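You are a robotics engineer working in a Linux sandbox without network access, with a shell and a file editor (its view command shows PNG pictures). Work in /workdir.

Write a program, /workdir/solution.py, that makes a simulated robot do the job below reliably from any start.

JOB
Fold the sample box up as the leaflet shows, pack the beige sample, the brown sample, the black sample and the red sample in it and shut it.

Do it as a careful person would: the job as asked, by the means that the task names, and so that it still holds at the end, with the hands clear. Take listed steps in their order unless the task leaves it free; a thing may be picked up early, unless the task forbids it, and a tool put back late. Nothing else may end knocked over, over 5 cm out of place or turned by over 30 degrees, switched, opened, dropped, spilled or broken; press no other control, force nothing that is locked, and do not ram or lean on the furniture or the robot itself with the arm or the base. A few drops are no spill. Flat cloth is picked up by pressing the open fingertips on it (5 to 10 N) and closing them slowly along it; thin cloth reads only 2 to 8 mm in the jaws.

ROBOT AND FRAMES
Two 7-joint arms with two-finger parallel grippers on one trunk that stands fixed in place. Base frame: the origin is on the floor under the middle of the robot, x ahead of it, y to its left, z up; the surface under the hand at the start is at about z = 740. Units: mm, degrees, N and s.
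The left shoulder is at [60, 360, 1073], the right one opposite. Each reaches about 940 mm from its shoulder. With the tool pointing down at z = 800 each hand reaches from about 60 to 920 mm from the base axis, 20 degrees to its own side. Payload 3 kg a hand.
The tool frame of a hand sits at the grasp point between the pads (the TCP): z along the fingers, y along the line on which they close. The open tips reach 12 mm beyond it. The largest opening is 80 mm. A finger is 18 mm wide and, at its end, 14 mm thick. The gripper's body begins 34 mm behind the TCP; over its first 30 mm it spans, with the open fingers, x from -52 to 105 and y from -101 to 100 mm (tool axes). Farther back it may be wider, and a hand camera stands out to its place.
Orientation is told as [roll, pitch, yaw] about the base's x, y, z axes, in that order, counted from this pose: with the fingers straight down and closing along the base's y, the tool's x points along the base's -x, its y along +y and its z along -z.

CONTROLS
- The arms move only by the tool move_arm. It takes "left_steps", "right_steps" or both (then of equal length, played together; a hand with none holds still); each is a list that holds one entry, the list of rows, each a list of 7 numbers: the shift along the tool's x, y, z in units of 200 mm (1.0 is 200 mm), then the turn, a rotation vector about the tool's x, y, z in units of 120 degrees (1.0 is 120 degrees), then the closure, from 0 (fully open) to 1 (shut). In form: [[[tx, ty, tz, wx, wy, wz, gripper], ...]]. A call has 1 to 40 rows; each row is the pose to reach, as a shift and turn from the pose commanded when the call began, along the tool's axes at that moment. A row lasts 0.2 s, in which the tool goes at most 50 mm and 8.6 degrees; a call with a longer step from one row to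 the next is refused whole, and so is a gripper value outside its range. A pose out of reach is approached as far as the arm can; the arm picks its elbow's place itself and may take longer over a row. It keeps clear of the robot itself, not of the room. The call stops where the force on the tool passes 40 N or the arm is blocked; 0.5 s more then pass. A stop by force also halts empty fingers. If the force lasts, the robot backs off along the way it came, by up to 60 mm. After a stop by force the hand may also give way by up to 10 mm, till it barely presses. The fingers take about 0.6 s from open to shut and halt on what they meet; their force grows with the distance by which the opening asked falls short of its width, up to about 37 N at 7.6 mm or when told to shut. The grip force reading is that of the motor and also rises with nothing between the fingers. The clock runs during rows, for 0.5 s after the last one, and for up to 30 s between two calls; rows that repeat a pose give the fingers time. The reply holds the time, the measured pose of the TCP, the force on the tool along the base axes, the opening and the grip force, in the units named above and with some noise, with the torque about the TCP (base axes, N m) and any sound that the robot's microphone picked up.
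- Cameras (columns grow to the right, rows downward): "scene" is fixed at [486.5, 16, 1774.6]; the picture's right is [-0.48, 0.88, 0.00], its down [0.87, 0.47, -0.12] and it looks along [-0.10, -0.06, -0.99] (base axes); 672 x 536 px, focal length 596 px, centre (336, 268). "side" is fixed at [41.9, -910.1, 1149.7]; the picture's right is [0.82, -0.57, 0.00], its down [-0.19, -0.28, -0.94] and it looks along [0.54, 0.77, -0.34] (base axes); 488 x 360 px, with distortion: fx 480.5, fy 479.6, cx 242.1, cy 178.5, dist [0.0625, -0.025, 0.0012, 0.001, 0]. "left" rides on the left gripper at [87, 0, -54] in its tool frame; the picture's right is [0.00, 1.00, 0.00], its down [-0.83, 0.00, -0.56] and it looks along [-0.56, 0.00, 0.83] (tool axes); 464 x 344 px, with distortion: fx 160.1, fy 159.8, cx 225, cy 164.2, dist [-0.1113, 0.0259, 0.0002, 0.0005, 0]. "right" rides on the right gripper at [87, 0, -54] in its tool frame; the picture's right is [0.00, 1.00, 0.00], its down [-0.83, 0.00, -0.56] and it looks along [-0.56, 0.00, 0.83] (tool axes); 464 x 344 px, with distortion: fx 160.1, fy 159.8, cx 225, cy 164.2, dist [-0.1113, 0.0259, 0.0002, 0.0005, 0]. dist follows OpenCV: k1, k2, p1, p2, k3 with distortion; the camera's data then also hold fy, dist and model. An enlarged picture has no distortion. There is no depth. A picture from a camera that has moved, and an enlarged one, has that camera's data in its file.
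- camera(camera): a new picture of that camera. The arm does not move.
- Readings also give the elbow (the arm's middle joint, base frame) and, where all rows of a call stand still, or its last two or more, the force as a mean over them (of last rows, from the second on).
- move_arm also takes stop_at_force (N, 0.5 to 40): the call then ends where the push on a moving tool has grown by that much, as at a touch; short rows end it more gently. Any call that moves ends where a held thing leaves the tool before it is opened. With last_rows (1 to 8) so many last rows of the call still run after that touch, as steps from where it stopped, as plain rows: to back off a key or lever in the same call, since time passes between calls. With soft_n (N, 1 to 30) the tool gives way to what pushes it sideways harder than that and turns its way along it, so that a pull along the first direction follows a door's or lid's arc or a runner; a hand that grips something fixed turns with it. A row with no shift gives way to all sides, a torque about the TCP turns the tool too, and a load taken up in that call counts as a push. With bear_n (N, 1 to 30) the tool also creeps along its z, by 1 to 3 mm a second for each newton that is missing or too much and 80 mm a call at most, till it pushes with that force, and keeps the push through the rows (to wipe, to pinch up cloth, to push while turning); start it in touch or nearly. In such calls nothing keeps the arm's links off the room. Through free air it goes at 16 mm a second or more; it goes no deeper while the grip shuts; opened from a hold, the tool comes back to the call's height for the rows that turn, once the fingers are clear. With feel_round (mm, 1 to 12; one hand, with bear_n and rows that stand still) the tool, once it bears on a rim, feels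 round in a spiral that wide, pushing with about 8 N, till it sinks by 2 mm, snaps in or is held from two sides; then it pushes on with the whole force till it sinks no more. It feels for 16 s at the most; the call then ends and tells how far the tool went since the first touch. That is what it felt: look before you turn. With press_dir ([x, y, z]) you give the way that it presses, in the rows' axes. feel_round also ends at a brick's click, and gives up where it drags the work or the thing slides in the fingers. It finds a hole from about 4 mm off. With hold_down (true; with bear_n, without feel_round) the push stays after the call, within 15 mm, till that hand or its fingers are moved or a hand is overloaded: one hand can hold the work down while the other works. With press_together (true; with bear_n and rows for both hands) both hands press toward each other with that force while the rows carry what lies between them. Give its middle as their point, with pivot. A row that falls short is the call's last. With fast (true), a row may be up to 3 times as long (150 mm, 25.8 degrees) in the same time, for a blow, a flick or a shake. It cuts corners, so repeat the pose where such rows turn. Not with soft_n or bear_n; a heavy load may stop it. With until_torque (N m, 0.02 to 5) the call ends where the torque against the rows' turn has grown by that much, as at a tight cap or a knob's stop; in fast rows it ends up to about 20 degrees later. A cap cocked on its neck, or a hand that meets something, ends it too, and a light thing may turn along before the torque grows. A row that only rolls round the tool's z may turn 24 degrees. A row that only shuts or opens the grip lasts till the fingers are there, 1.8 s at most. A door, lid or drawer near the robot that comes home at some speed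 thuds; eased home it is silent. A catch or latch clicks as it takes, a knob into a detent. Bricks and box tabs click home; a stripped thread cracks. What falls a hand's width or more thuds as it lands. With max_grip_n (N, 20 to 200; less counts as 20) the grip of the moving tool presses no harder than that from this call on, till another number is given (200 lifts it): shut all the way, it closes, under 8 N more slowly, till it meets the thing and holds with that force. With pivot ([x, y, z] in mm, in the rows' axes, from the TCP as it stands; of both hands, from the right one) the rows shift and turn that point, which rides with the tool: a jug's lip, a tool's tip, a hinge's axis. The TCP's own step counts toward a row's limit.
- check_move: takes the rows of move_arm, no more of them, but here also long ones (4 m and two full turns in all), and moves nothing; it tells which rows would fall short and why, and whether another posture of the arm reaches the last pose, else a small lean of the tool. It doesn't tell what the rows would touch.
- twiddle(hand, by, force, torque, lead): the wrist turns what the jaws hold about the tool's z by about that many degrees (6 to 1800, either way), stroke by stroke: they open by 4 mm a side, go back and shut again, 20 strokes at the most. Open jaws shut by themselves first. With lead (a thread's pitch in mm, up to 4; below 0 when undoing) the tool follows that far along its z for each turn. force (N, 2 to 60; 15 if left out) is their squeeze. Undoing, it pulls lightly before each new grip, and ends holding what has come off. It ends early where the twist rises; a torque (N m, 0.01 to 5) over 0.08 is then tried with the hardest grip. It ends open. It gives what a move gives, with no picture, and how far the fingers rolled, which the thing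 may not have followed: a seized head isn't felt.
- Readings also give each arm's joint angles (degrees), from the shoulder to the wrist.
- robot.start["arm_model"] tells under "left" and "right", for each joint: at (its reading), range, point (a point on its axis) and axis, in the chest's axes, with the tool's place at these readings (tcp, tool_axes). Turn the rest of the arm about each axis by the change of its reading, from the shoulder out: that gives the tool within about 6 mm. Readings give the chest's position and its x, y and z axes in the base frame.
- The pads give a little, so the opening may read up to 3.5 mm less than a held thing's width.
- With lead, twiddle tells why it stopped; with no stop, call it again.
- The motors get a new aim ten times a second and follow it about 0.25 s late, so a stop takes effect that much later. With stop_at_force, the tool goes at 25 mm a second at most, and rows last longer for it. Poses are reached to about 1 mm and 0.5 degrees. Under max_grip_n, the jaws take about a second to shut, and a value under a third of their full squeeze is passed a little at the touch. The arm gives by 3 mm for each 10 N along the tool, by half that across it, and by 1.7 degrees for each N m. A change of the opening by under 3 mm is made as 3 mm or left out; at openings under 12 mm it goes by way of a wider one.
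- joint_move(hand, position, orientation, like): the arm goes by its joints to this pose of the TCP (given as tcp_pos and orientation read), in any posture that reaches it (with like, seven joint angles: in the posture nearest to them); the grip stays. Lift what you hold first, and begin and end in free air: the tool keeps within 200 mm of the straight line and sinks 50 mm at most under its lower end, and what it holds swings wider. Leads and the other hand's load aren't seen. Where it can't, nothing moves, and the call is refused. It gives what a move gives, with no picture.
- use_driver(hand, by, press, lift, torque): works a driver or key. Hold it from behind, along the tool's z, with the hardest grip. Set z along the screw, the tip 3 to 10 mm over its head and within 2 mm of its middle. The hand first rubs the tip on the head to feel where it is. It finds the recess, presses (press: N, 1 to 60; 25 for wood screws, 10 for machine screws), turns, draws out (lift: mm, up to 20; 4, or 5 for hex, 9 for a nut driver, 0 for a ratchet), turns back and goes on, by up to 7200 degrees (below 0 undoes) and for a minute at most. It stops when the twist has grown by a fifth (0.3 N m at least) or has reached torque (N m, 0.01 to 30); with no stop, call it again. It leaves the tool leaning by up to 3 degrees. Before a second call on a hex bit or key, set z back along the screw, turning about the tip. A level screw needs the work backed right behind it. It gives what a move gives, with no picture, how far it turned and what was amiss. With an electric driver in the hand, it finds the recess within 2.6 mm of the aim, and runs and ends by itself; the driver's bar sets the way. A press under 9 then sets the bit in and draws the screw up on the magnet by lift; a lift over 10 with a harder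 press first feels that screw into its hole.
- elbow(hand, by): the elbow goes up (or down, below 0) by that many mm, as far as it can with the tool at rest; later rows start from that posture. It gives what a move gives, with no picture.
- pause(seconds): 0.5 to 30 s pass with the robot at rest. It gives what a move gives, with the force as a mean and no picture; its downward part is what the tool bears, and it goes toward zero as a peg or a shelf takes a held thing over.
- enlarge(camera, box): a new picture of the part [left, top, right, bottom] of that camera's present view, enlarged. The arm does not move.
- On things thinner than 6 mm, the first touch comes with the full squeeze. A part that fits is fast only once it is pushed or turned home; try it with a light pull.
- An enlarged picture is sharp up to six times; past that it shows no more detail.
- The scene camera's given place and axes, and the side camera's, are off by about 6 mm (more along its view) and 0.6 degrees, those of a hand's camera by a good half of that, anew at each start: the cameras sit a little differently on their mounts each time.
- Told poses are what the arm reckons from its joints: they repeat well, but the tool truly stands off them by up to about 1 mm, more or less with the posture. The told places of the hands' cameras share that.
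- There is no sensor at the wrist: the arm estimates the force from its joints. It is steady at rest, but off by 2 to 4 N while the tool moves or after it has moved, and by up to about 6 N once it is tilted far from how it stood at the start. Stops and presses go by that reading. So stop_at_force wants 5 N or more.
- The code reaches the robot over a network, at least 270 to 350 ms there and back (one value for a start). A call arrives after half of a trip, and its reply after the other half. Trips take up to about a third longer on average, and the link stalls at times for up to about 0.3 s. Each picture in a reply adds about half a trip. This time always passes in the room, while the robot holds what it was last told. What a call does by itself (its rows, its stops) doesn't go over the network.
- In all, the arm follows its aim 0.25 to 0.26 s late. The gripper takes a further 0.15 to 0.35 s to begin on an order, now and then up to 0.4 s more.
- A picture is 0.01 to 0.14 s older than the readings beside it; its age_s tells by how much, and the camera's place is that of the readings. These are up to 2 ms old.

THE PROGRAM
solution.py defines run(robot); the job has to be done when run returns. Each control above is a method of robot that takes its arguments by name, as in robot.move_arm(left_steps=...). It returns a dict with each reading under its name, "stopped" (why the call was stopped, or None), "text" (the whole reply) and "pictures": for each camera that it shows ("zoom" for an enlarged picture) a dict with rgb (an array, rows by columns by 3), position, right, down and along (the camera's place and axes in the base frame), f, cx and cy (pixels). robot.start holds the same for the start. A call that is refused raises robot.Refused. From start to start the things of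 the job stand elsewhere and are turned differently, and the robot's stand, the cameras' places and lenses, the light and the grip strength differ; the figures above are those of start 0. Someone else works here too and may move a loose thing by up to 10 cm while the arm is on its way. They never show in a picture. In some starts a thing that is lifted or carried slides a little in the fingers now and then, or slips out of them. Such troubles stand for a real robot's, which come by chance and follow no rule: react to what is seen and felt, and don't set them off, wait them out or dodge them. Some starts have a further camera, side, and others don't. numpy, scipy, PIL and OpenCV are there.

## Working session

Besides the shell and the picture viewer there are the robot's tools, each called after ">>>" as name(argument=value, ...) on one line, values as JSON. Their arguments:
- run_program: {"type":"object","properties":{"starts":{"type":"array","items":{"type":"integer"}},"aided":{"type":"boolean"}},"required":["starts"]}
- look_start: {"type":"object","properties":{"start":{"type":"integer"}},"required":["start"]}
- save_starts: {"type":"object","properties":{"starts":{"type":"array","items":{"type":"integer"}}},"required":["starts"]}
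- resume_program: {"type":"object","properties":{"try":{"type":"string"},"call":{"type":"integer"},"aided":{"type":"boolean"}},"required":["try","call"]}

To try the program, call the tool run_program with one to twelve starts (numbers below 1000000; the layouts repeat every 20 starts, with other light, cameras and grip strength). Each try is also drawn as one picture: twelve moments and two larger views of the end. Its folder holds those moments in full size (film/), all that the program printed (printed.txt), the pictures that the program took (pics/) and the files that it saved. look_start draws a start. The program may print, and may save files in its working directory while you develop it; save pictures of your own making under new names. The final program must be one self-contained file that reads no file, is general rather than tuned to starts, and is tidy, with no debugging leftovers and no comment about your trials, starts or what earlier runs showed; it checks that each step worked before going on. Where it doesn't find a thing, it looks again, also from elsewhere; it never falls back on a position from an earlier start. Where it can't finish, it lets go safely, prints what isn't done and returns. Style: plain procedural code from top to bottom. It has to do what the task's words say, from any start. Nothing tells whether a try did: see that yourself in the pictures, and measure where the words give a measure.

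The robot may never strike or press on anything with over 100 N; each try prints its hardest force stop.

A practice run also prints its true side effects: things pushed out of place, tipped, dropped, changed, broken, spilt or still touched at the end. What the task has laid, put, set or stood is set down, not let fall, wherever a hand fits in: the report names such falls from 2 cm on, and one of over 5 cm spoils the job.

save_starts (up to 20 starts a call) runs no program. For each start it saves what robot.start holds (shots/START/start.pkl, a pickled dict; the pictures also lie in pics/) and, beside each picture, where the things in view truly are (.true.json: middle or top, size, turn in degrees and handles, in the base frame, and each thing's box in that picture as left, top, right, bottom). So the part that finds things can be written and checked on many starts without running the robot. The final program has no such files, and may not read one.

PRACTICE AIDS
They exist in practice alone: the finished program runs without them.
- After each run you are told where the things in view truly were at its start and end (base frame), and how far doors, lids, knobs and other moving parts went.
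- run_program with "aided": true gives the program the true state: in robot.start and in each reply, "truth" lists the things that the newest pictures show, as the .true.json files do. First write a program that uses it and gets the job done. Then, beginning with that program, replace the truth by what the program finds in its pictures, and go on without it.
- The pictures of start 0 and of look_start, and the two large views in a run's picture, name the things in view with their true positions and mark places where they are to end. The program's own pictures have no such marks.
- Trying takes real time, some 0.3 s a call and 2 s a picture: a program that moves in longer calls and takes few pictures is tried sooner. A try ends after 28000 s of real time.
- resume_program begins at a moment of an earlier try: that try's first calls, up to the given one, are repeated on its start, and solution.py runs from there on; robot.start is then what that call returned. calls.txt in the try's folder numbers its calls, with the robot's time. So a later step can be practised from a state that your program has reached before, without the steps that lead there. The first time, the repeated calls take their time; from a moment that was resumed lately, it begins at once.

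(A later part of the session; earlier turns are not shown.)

```bash
cd /workdir && for s in 2 15 9; do echo "== $s";  awk '/==== stage 5/{f=1} /==== stage 7/{f=0} f' runs/056_start$s/log.txt | grep -E "bw=|lid=|BEND|LOC|PRINT|raise_back|watch" | sed -E 's/ w0.0//g' | cut -c1-150; done
```

```text
== 2
[292] raise_back_wall:1162 joint 609.7 R[10.4 77.6 149.7] F[0 -2 -1] q[37 32 1 99 2 52 38] | box[-1.1 3.9 -0.2] 
[293] raise_back_wall:1162 611.9 R[9.5 78.8 150.5] F[0 -1 -1] w40.0 | box[-1.1 3.9 -0.2] 
[294] LOC r [566.5 -24.2 -2. ] err [1.7 0.4 0.2] hits 89 0.86
[295] raise_back_wall:1164 615.2 R[10.2 79.1 10.9] F[0 0 -1] w40.0 | box[-1.7 -0.4 -0.2] 
[296] raise_back_wall:1165 616.6 R[10.2 79. 11. ] F[0 0 -1] w9.1 | 
[297] raise_back_wall:1171 620.7 R[9.5 -91.6 161.7] F[-2 -1 9] w9.1 | ebF=89 ebN=90 in=91 bw=88 box[-5.9 -84.6 0.4] 
[298] raise_back_wall:1172 pause 627.5 lF[-1 -1 1] rF[-2 -1 9] | box[-5.9 -84.8 0.4] 
[299] raise_back_wall:1174 631.6 R[10.7 76. 27.2] F[0 -1 0] w9.1 | ebF=85 ebN=85 bw=37 box[-1.7 -1.8 -0. ] 
[300] raise_back_wall:1175 633.6 R[10.2 78.9 11.8] F[-2 -2 5] w9.1 | box[-2.3 -0.2 -0.2] 
[301] raise_back_wall:1176 635.9 R[9.7 79.1 11.7] F[0 -1 0] w40.0 | box[-2.9 -0.2 -0.4] 
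[302] raise_back_wall:1177 637.1 R[8.9 77.2 68.9] F[0 0 -1] w40.0 | box[-2.9 -0.2 -0.4] 
[305] raise_back_wall:1179 joint 646.0 L[-0.1 40.4 170.2] F[0 0 0] q[-26 50 71 109 -53 63 -26] | box[-2.8 -0.2 -0.3] 
[306] raise_back_wall:1179 648.0 L[-0. 40.5 170.3] F[0 0 0] w80.1 | box[-2.8 -0.2 -0.3] 
[307] LOC l [561.6 -24.2 -1.9] err [-2.1 0.2 0.4] hits 145 1.00
BEND back wall 30.0 true 37.0
[308] watch_tray:1195 650.5 R[12.3 -394.6 250. ] F[1 -1 0] w40.0 | box[2.1 -0.2 -0.4] 
[309] watch_tray:1196 joint 654.9 R[-0.1 -200.2 249.3] F[-1 0 -1] w40.0 q[-71 43 95 127 -48 67 -39] | box[2.1 -0.2 -0.4] 
[310] LOC r [561.2 -33.3 -2.3] err [-2.5 -8.9 0. ] hits 72 0.82
[321] LOC r [560.7 -34.2 -2.4] err [-3.3 -10.2 -0.4] hits 47 0.73 hits 48 0.74
[327] LOC r [560.6 -33.9 -1.6] err [-3. -9.5 0.8] hits 56 0.79 hits 68 0.82
[339] LOC r [560.6 -32.6 -2.3] err [-3.1 -8.2 0. ] hits 27 0.61 hits 26 0.60
[345] LOC r [560.6 -32.6 -2.3] err [-3.1 -8.2 0. ] hits 18 0.53 hits 9 0.50
PRINT pack the black sample: the box was not seen clearly
[353] watch_tray:1195 735.6 R[12. -395.2 249.6] F[1 0 -1] w40.0 | 
[354] watch_tray:1196 joint 738.1 R[0.7 -200.8 250.4] F[1 -1 -1] w40.0 q[-71 42 95 127 -47 66 -40] | 
[355] LOC r [561.2 -32.4 -3. ] err [-2.4 -8. -0.6] hits 65 0.80
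[367] LOC r [561.3 -30.8 -2.7] err [-2.7 -6.8 -0.7] hits 58 0.78 hits 59 0.79
[373] LOC r [561.2 -33.2 -2.4] err [-2.4 -8.8 0. ] hits 46 0.73 hits 52 0.80
[385] LOC r [561.2 -29.7 -3.4] err [-2.5 -5.4 -1.1] hits 83 0.84
[392] set_in_slot:1215 807.7 L[-0.1 -56.3 42.7] F[-1 0 1] w65.3 | bw=29 box[2.2 5.3 1. ] | 3 (left hand): touch
PRINT pack the red sample: the sample finds no room in the box
[410] watch_tray:1195 846.4 R[21.8 -388.4 250.3] F[1 0 0] w40.0 | box[1.8 4.7 1.4] 
[411] watch_tray:1196 joint 848.0 R[-0.5 -199.6 249.9] F[1 -1 0] w40.0 q[-74 41 96 129 -46 65 -39] | box[1.8 4.7 1.4] 
[412] LOC r [568.1 -34.1 -2.9] err [5.1 -9.1 -0.9] hits 71 0.81
[423] LOC r [560.7 -31.9 -3.5] err [-2.7 -7.3 -1.1] hits 62 0.79 hits 62 0.81
PRINT pack the red sample: the sample finds no room in the box
[448] watch_tray:1195 919.2 R[23.4 -387.5 249. ] F[1 -1 -1] w40.0 | box[1.3 6.9 0.5] 
[449] watch_tray:1196 joint 921.6 R[0.6 -200.9 250. ] F[0 1 0] w40.0 q[-74 40 96 129 -45 65 -40] | box[1.3 6.9 0.5] 
[450] LOC r [567.1 -34.8 -2. ] err [5.1 -9.8 1. ] hits 64 0.81
[461] LOC r [567.6 -32.7 -2.2] err [5.2 -7.3 0.2] hits 55 0.79 hits 62 0.81
== 15
[321] raise_back_wall:1162 joint 657.4 R[10.9 78.3 148.6] F[1 -1 1] q[39 36 -3 92 2 52 38] | box[-0.9 3.6 0.2] 
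[322] raise_back_wall:1162 659.0 R[10.8 78. 148.3] F[0 -1 0] w39.9 | box[-0.9 3.6 0.2] 
[323] LOC r [604.3 -21.2 -3. ] err [-1.5 1. -0.3] hits 112 1.00
[324] raise_back_wall:1164 662.2 R[9.1 78.4 9.4] F[-1 -1 1] w39.9 | 
[325] raise_back_wall:1165 663.6 R[9.1 78.3 9.5] F[-1 -1 1] w9.0 | 
[326] raise_back_wall:1171 667.6 R[9.1 -89.4 162.1] F[3 1 4] w9.0 | ebF=89 ebN=89 bw=88 box[-3.3 -83.6 0.1] 
[327] raise_back_wall:1172 pause 674.5 lF[-2 0 0] rF[3 1 3] | box[-3.3 -83.4 0.1] 
[328] raise_back_wall:1174 679.1 R[9.2 76.7 24.8] F[-1 -2 1] w9.0 | ebF=84 ebN=85 bw=36 
[329] raise_back_wall:1175 680.9 R[9.3 78.6 10.3] F[1 -1 6] w9.0 | 
[330] raise_back_wall:1176 683.1 R[8.9 78.5 9.3] F[-1 -2 2] w40.1 | 
[331] raise_back_wall:1177 684.4 R[9.4 77.9 69.6] F[1 -1 0] w40.1 | 
[334] raise_back_wall:1179 joint 691.9 L[-0.1 39.7 170.5] F[-2 1 0] q[-22 50 66 102 -51 64 -32] | 
[335] raise_back_wall:1179 693.8 L[-0.2 39.9 170.5] F[-2 1 0] w79.8 | 
[336] LOC l [605. -23. -3.7] err [0.7 -2.1 -0.4] hits 118 0.84
BEND back wall 27.0 true 36.4
[337] watch_tray:1195 695.5 R[-17.4 -398.8 249.5] F[0 -1 -1] w40.1 | box[-0.7 2.1 0.4] 
[338] watch_tray:1196 joint 699.7 R[0.2 -200.3 249.7] F[0 -2 2] w40.1 q[-64 43 88 120 -47 68 -40] | box[-0.7 2.1 0.4] 
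[339] LOC r [602.2 -29.7 -4.4] err [-2.1 -8.9 -1.1] hits 70 0.84
[350] LOC r [607.4 -30.9 -3.5] err [3.4 -9.9 -0.5] hits 47 0.77 hits 48 0.77
[356] LOC r [601.5 -30.5 -3.7] err [-2.8 -9.8 -0.6] hits 46 0.77 hits 4 0.10
[368] LOC r [602.5 -28.5 -4.8] err [-1.8 -7.6 -1.5] hits 21 0.57 hits 4 0.25
[374] LOC r [602.5 -28.5 -4.8] err [-1.8 -7.6 -1.5] hits 13 0.46 hits 5 0.62
PRINT pack the black sample: the box was not seen clearly
[382] watch_tray:1195 778.2 R[-20.3 -398.4 249.9] F[-1 -1 0] w40.1 | box[-3.4 1.8 0.9] 
[383] watch_tray:1196 joint 780.1 R[0.2 -200.1 249.9] F[-2 -1 0] w40.1 q[-63 40 87 120 -44 66 -41] | box[-3. 1.9 0.7] 
[384] LOC r [608. -29.4 -3.7] err [3.6 -8.5 -0.4] hits 82 0.85
[396] LOC r [607.7 -29.1 -3.1] err [3.7 -8.1 -0.1] hits 37 0.73 hits 43 0.80
[403] LOC r [602.4 -28.8 -3.8] err [-1.9 -7.7 -0.6] hits 43 0.77 hits 56 0.80
[415] LOC r [601.5 -28.2 -3.7] err [-2.8 -7. -0.4] hits 59 0.82
[419] set_in_slot:1215 845.8 L[-0.9 -52.9 42.2] F[-2 0 0] w65.1 | bw=32 box[2.5 6.8 0.1] | 3 (left hand): touch
== 9
[323] raise_back_wall:1162 joint 670.7 R[10.8 79.5 152.9] F[-2 0 1] q[30 23 13 112 5 55 43] | box[-0.3 3.7 0.1] 
[324] raise_back_wall:1162 672.9 R[10.2 79. 153. ] F[-1 0 1] w40.0 | box[-0.3 3.7 0.1] 
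[325] LOC r [454.4 -21.2 -3.6] err [2.6 -0.6 -0.1] hits 91 0.89
[326] raise_back_wall:1164 676.1 R[9.3 77.3 14.1] F[-1 1 0] w40.0 | box[-2.6 0.6 0.1] 
[327] raise_back_wall:1165 677.6 R[9.4 77.4 14.4] F[-1 1 1] w9.2 | top=85 box[-2.6 -1.2 0.1] 
[328] raise_back_wall:1171 681.6 R[9.8 -94.5 162.1] F[-1 2 6] w9.2 | ebF=89 ebN=89 bw=88 box[-8.2 -83.6 0.4] 
[329] raise_back_wall:1172 pause 688.5 lF[0 2 3] rF[-1 2 6] | box[-8.2 -83.6 0.4] 
[330] raise_back_wall:1174 692.3 R[10.8 76.2 30.5] F[0 1 2] w9.2 | ebF=85 ebN=86 bw=36 box[-1.8 -0.8 0.4] 
[331] raise_back_wall:1175 694.2 R[10.1 78.7 15.2] F[-2 0 4] w9.2 | box[-3. 0.4 -0.3] 
[332] raise_back_wall:1176 695.7 R[10.2 78.7 14. ] F[-1 0 1] w40.0 | box[-3. 0.6 -0.1] 
[333] raise_back_wall:1177 697.0 R[9.9 78.1 69.8] F[-2 1 1] w40.0 | box[-3. 0.6 -0.1] 
[336] raise_back_wall:1179 joint 705.2 L[-0.3 40.5 170.5] F[0 1 2] q[-37 44 81 128 -54 58 -16] | box[-3. 0.6 -0.1] 
[337] raise_back_wall:1179 707.1 L[0.1 40.6 170.4] F[0 1 2] w80.0 | box[-3. 0.6 -0.1] 
[338] LOC l [449.7 -21.6 -3.6] err [-1.8 -1. 0.1] hits 139 0.97
BEND back wall 33.0 true 36.7
[339] watch_tray:1195 709.7 R[45.2 -397.1 250.4] F[0 1 1] w40.0 | box[1.8 1. -0.1] 
[340] watch_tray:1196 joint 714.5 R[0.4 -200.6 250.1] F[1 0 2] w40.0 q[-86 57 112 146 -54 73 -25] | box[1.8 1. -0.1] 
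[341] LOC r [449.1 -29. -4. ] err [-2.3 -8.4 -0.3] hits 64 0.80
[352] LOC r [448.4 -29.3 -3.8] err [-2.6 -8.3 0.2] hits 55 0.80 hits 54 0.83
[358] LOC r [448.4 -29.9 -3.7] err [-2.9 -9.2 0.1] hits 51 0.77 hits 57 0.81
[370] LOC r [448.6 -29. -4.1] err [-2.9 -8.3 -0.4] hits 24 0.60 hits 24 0.62
[376] LOC r [448.7 -28.9 -2.4] err [-2.7 -8.3 1.3] hits 24 0.75 hits 11 0.52
[388] LOC r [453.8 -28.8 -3. ] err [2.8 -7.8 1. ] hits 39 0.71 hits 40 0.71
[394] LOC r [453.4 -28.9 -4.5] err [2. -8.4 -0.7] hits 54 0.79 hits 52 0.81
[406] LOC r [448. -24.9 -1.7] err [-3.4 -4.3 2.1] hits 55 0.79 hits 12 1.00
[413] set_in_slot:1215 856.6 L[0.8 -55.8 8.1] F[1 1 1] w65.3 | bw=35 box[2.8 3.9 -2.4] | 8 (left hand): touch
```

```bash
cd /workdir && wc -l dev/p*.py && cat dev/p0_head.py && cat dev/p1_motion.py
```

```text
   98 dev/p0_head.py
  195 dev/p1_motion.py
  252 dev/p2_vision.py
  135 dev/p2b_things.py
  695 dev/p3_job.py
   24 dev/pol.py
 1399 total
"""Fold the sample box, pack the four samples in it and shut it.

Places on the box are given in its own frame: the origin lies on the table under the middle of its
floor, Y points to the front wall (the robot's left) and X away from the robot.  Lengths are in mm,
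angles in degrees.  A hand's pose is (TCP position, tool axes, opening) in the base frame.
"""
from types import SimpleNamespace

import cv2
import numpy as np
from scipy.optimize import least_squares, linear_sum_assignment
from scipy.spatial.transform import Rotation

HANDS = ("left", "right")
COLOURS = ("beige", "brown", "black", "red")
TABLE = 740.0
UP = np.array([0.0, 0.0, 1.0])
FINGERS_DOWN = np.diag([-1.0, 1.0, -1.0])
SHOULDER = {"left": np.array([60.0, 360.0]), "right": np.array([60.0, -360.0])}
SAMPLE = (66.0, 45.0, 18.0)
CARD = 2.6
TRAY = (-86.6, -80.0), (86.6, 78.0)
HOLD_FORCE = 28.0
GRIP_HEIGHT = 4.0
WORK_X, WORK_Y = 520.0, -20.0
BASE = (0.0, 0.0, 0.0)

# The panels of the blank, parents first: parent, a point on the hinge, the way the panel points
# from its hinge, and its outline.  A name ending in + or - is the far or the near one of a pair.
PANELS = {}
for name, parent, hinge, way, half in (
        ("floor", None, (0, 0), (0, 1), [(86.6, -81.6), (86.6, 81.6)]),
        ("front wall", "floor", (0, 81.6), (0, 1), [(88.2, 81.6), (88.2, 128.5)]),
        ("wall top", "front wall", (0, 128.5), (0, 1), [(84, 128.5), (84, 135.3)]),
        ("inner wall", "wall top", (0, 135.3), (0, 1), [(83.5, 135.3), (80.3, 180.4)]),
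        ("back wall", "floor", (0, -81.6), (0, -1), [(86.2, -128.6), (86.2, -81.6)]),
        ("lid", "back wall", (0, -128.6), (0, -1), [(81.8, -281.7), (81.8, -128.6)]),
        ("flap", "lid", (0, -281.7), (0, -1), [(65.3, -319.8), (77, -281.7)])):
    PANELS[name] = (parent, hinge, way, half + [(-x, y) for x, y in half[::-1]])
for sign, end in ((1, "+"), (-1, "-")):
    for name, parent, hinge, way, outline in (
            ("side", "floor", (86.6, 0), (1, 0), [(86.6, -78.2), (133.4, -78.2), (133.4, 78.2), (86.6, 78.2)]),
            ("back ear", "side" + end, (0, -78.2), (0, -1),
             [(89.7, -132), (121, -132), (131.3, -112.5), (131.3, -78.2), (89.7, -78.2)]),
            ("front ear", "side" + end, (0, 78.2), (0, 1),
             [(89.7, 78.2), (131.3, 78.2), (131.3, 118), (121, 137.8), (89.7, 137.8)]),
            ("tab", "inner wall", (0, 180.4), (0, 1), [(30, 180.4), (64, 180.4), (62, 183.6), (32, 183.6)]),
            ("wing", "lid", (81.8, 0), (1, 0),
             [(81.8, -275), (120.3, -258.5), (120.3, -176.5), (112.5, -160.5), (103, -146.5), (93, -137.5),
              (81.8, -134)])):
        PANELS[name + end] = (parent, (sign * hinge[0], hinge[1]), (sign * way[0], way[1]),
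                              [(sign * x, y) for x, y in outline][::sign])

# What the program knows at the moment; run() fills it in.
S = SimpleNamespace()


class Hitch(Exception):
    """A step went wrong; it may be tried again."""


class Lost(Hitch):
    """The box is not where it was looked for."""


class GiveUp(Exception):
    """A step failed and could not be put right."""


def sin(degrees):
    return np.sin(np.radians(degrees))


def cos(degrees):
    return np.cos(np.radians(degrees))


def turn(axis, degrees):
    return Rotation.from_rotvec(np.radians(degrees) * np.asarray(axis, float)).as_matrix()


def wrap(degrees, lowest=-180.0, span=360.0):
    return (degrees - lowest) % span + lowest


def place(points, frame):
    """Points of a frame (x, y, yaw) that lies on the table, in the base frame."""
    return np.asarray(points, float) @ turn(UP, frame[2]).T + [frame[0], frame[1], TABLE]


def within(points, frame):
    """Points of the base frame, in a frame (x, y, yaw) that lies on the table."""
    return (np.asarray(points, float) - [frame[0], frame[1], TABLE]) @ turn(UP, frame[2])


def grid(xs, ys, z=0.0):
    x, y = np.meshgrid(xs, ys, indexing="ij")
    return np.stack([x, y, np.full(x.shape, float(z))], -1)


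# ---------------------------------------------------------------- moving the hands

def lean(yaw, to_front=0.0, to_far=0.0):
    """A hand that points down, turned by yaw (at 0 it closes along Y, its camera toward -X), with its
    wrist leaning toward +Y and toward +X."""
    return turn([1, 0, 0], -to_front) @ turn([0, 1, 0], to_far) @ turn(UP, yaw)


def at(tip, attitude, opening=0.0, frame=None):
    """The pose that has the middle of the fingertips at a point of the box's frame, or of another."""
    frame = S.box if frame is None else frame
    axes = turn(UP, frame[2]) @ attitude @ FINGERS_DOWN
    return place(tip, frame) - 12 * axes[:, 2], axes, opening


def measured(hand, reading=None):
    reading = reading or S.reading
    axes = Rotation.from_euler("xyz", reading[hand + "_orientation"], degrees=True).as_matrix() @ FINGERS_DOWN
    return np.array(reading[hand + "_tcp_pos"], float), axes, reading[hand + "_gripper_width"]


def tip_of(hand):
    position, axes, _ = measured(hand)
    return within(position + 12 * axes[:, 2], S.box)


def width(hand):
    return S.reading[hand + "_gripper_width"]


def force(hand):
    return np.array(S.reading[hand + "_ft_force"], float)


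def aim_where_it_is(hand):
    S.aim[hand] = (*measured(hand)[:2], S.aim[hand][2])


def shifted(hand, by=(0, 0, 0), opening=None):
    position, axes, now = S.aim[hand]
    return position + by, axes, now if opening is None else opening


def raised(hand, height, opening=None):
    """The hand's pose, lifted till its tips are at least that high."""
    return shifted(hand, UP * max(0.0, TABLE + height + 12 - S.aim[hand][0][2]), opening)


def turn_between(a, b):
    return Rotation.from_matrix(a[1].T @ b[1]).as_rotvec(degrees=True)


def play(ways, step=45.0, rest=0, may_stop=False, **options):
    """Takes each named hand through its poses, in rows of at most step mm, and keeps it at the last one
    for rest rows.  Returns why the robot stopped, if it did; a stop that wasn't asked for is a hitch."""
    ways = {hand: [S.aim[hand], *(way if isinstance(way, list) else [way])] for hand, way in ways.items()}
    rows = {hand: [] for hand in ways}
    for leg in range(1, max(map(len, ways.values()))):
        ends = {hand: (way[min(leg, len(way)) - 1], way[min(leg, len(way) - 1)]) for hand, way in ways.items()}
        count = int(np.ceil(max(max(np.linalg.norm(b[0] - a[0]) / step, np.linalg.norm(turn_between(a, b)) / 8, 1)
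                                for a, b in ends.values())))
        for hand, (a, b) in ends.items():
            rows[hand] += [(a[0] + (b[0] - a[0]) * share, a[1] @ turn(turn_between(a, b), share),
                            a[2] + (b[2] - a[2]) * share) for share in np.arange(1, count + 1) / count]
    for hand in ways:
        rows[hand] += rows[hand][-1:] * rest
        S.holds.pop(hand, None)
    for first in range(0, len(rows[hand]), 40):
        steps = {hand + "_steps": [[[*map(float, (row[0] - S.aim[hand][0]) @ S.aim[hand][1] / 200),
                                     *map(float, turn_between(S.aim[hand], row) / 120),
                                     float(np.clip(1 - row[2] / 80, 0, 1))] for row in rows[hand][first:first + 40]]]
                 for hand in ways}
        S.reading = S.robot.move_arm(**steps, **options)
        stopped = S.reading["stopped"]
        S.clicks += S.reading["text"].count("click")
        for hand in ways:
            S.aim[hand] = rows[hand][first:first + 40][-1]
            if "out of reach" in S.reading["text"] and np.linalg.norm(measured(hand)[0] - S.aim[hand][0]) > 12:
                stopped = stopped or f"the {hand} hand does not reach"
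            if stopped or "bear_n" in options:
                aim_where_it_is(hand)
        if stopped:
            break
    if stopped and "passed its limit" in stopped:
        for hand in HANDS:
            aim_where_it_is(hand)
        for hand, spot in list(S.holds.items()):
            press_down(hand, spot)
    if stopped and not may_stop:
        raise Hitch(stopped)
    return stopped


def move(hand, way, step=45.0, **options):
    return play({hand: way}, step, **options)


def move_both(left, right, step=45.0, **options):
    return play({"left": left, "right": right}, step, **options)


def feel(hand, way, step, newtons):
    """A move that ends at a touch; tells whether it did."""
    return bool(move(hand, way, step, may_stop=True, stop_at_force=newtons))


def push_through(hand, poses, step, rest):
    """Reaches one pose after the other, going on where snapping card has stopped the robot."""
    for pose in poses:
        if all(move(hand, pose, step, rest=rest, may_stop=True) for _ in range(3)):
            raise Hitch("the hand is blocked")


def settle(hand, way, step=45.0):
    """A move that ends at rest in free air, where the reading can correct the aim."""
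    move(hand, way, step, rest=2)
    aim_where_it_is(hand)


def wait(seconds):
    S.reading = S.robot.pause(seconds=seconds)


def set_opening(hand, opening):
    move(hand, shifted(hand, opening=opening))


def swing(hand, pose, flare=100, droop=35):
    """Goes to a pose in free air by the joints, into a posture with the upper arm flared outward and
    drooping by about these angles, or straight there if the robot finds no such way."""
    position, axes, opening = pose
    mirror = -1 if hand == "left" else 1
    out = position[:2] - SHOULDER[hand]
    bearing = mirror * np.degrees(np.arctan2(out[1], out[0]))
    yaw = wrap(mirror * np.degrees(np.arctan2(-axes[1, 0], -axes[0, 0])), -110)
    for flare in (flare, flare - 40, flare - 80):
        posture = [bearing - 0.7 * flare, droop, flare, 120, -0.7 * flare, droop, bearing - yaw + 0.6 * flare]
        try:
            S.reading = S.robot.joint_move(
                hand=hand, position=[float(v) for v in position], like=[float(v) for v in posture],
                orientation=Rotation.from_matrix(axes @ FINGERS_DOWN).as_euler("xyz", degrees=True).tolist())
            break
        except S.robot.Refused:
            continue
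    else:
        move(hand, pose, rest=2)
    aim_where_it_is(hand)
    if S.reading["stopped"]:
        raise Hitch(S.reading["stopped"])
    if abs(opening - S.aim[hand][2]) > 1:
        set_opening(hand, opening)


def press_down(hand, spot, ease=(0, 0, 0)):
    """Bears on the card and keeps that push while the other hand works."""
    down = (-UP @ S.aim[hand][1]).tolist()
    move(hand, shifted(hand, ease), rest=3, bear_n=HOLD_FORCE, hold_down=True, press_dir=down)
    S.holds[hand] = spot


def withdraw(hand):
    """Takes a hand off the work and to its waiting place on its own side."""
    if 2 < width(hand) < 25 and S.aim[hand][2] < 1:
        set_opening(hand, 34)
    height = 230 if "lid" in S.springy else 130
    if tip_of(hand)[2] < height - 30:
        move(hand, shifted(hand, -40 * S.aim[hand][1][:, 2]), rest=1, may_stop=True)
        aim_where_it_is(hand)
    position, axes, opening = raised(hand, height)
    waiting = np.array([np.clip(S.box[0], 470, 560), 270 if hand == "left" else -420, position[2]])
    if np.linalg.norm(waiting - S.aim[hand][0]) > 15:
        move(hand, [(position, axes, opening), (waiting, axes, opening)], may_stop=True)
        aim_where_it_is(hand)


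def withdraw_both():
    """The hand that holds the card goes last; that is the left one, unless the right one presses on it."""
    for hand in HANDS if "right" in S.holds else HANDS[::-1]:
        withdraw(hand)


def attempt(what, step, *arguments, tries=3):
    """Runs a step till it works, clearing the hands after each hitch."""
    for _ in range(tries):
        try:
            return step(*arguments)
        except Hitch as hitch:
            print(f"{what}: {hitch}")
            withdraw_both()
            if isinstance(hitch, Lost):
                locate_from_above()
                withdraw("left")
    raise GiveUp(f"could not {what}")
```

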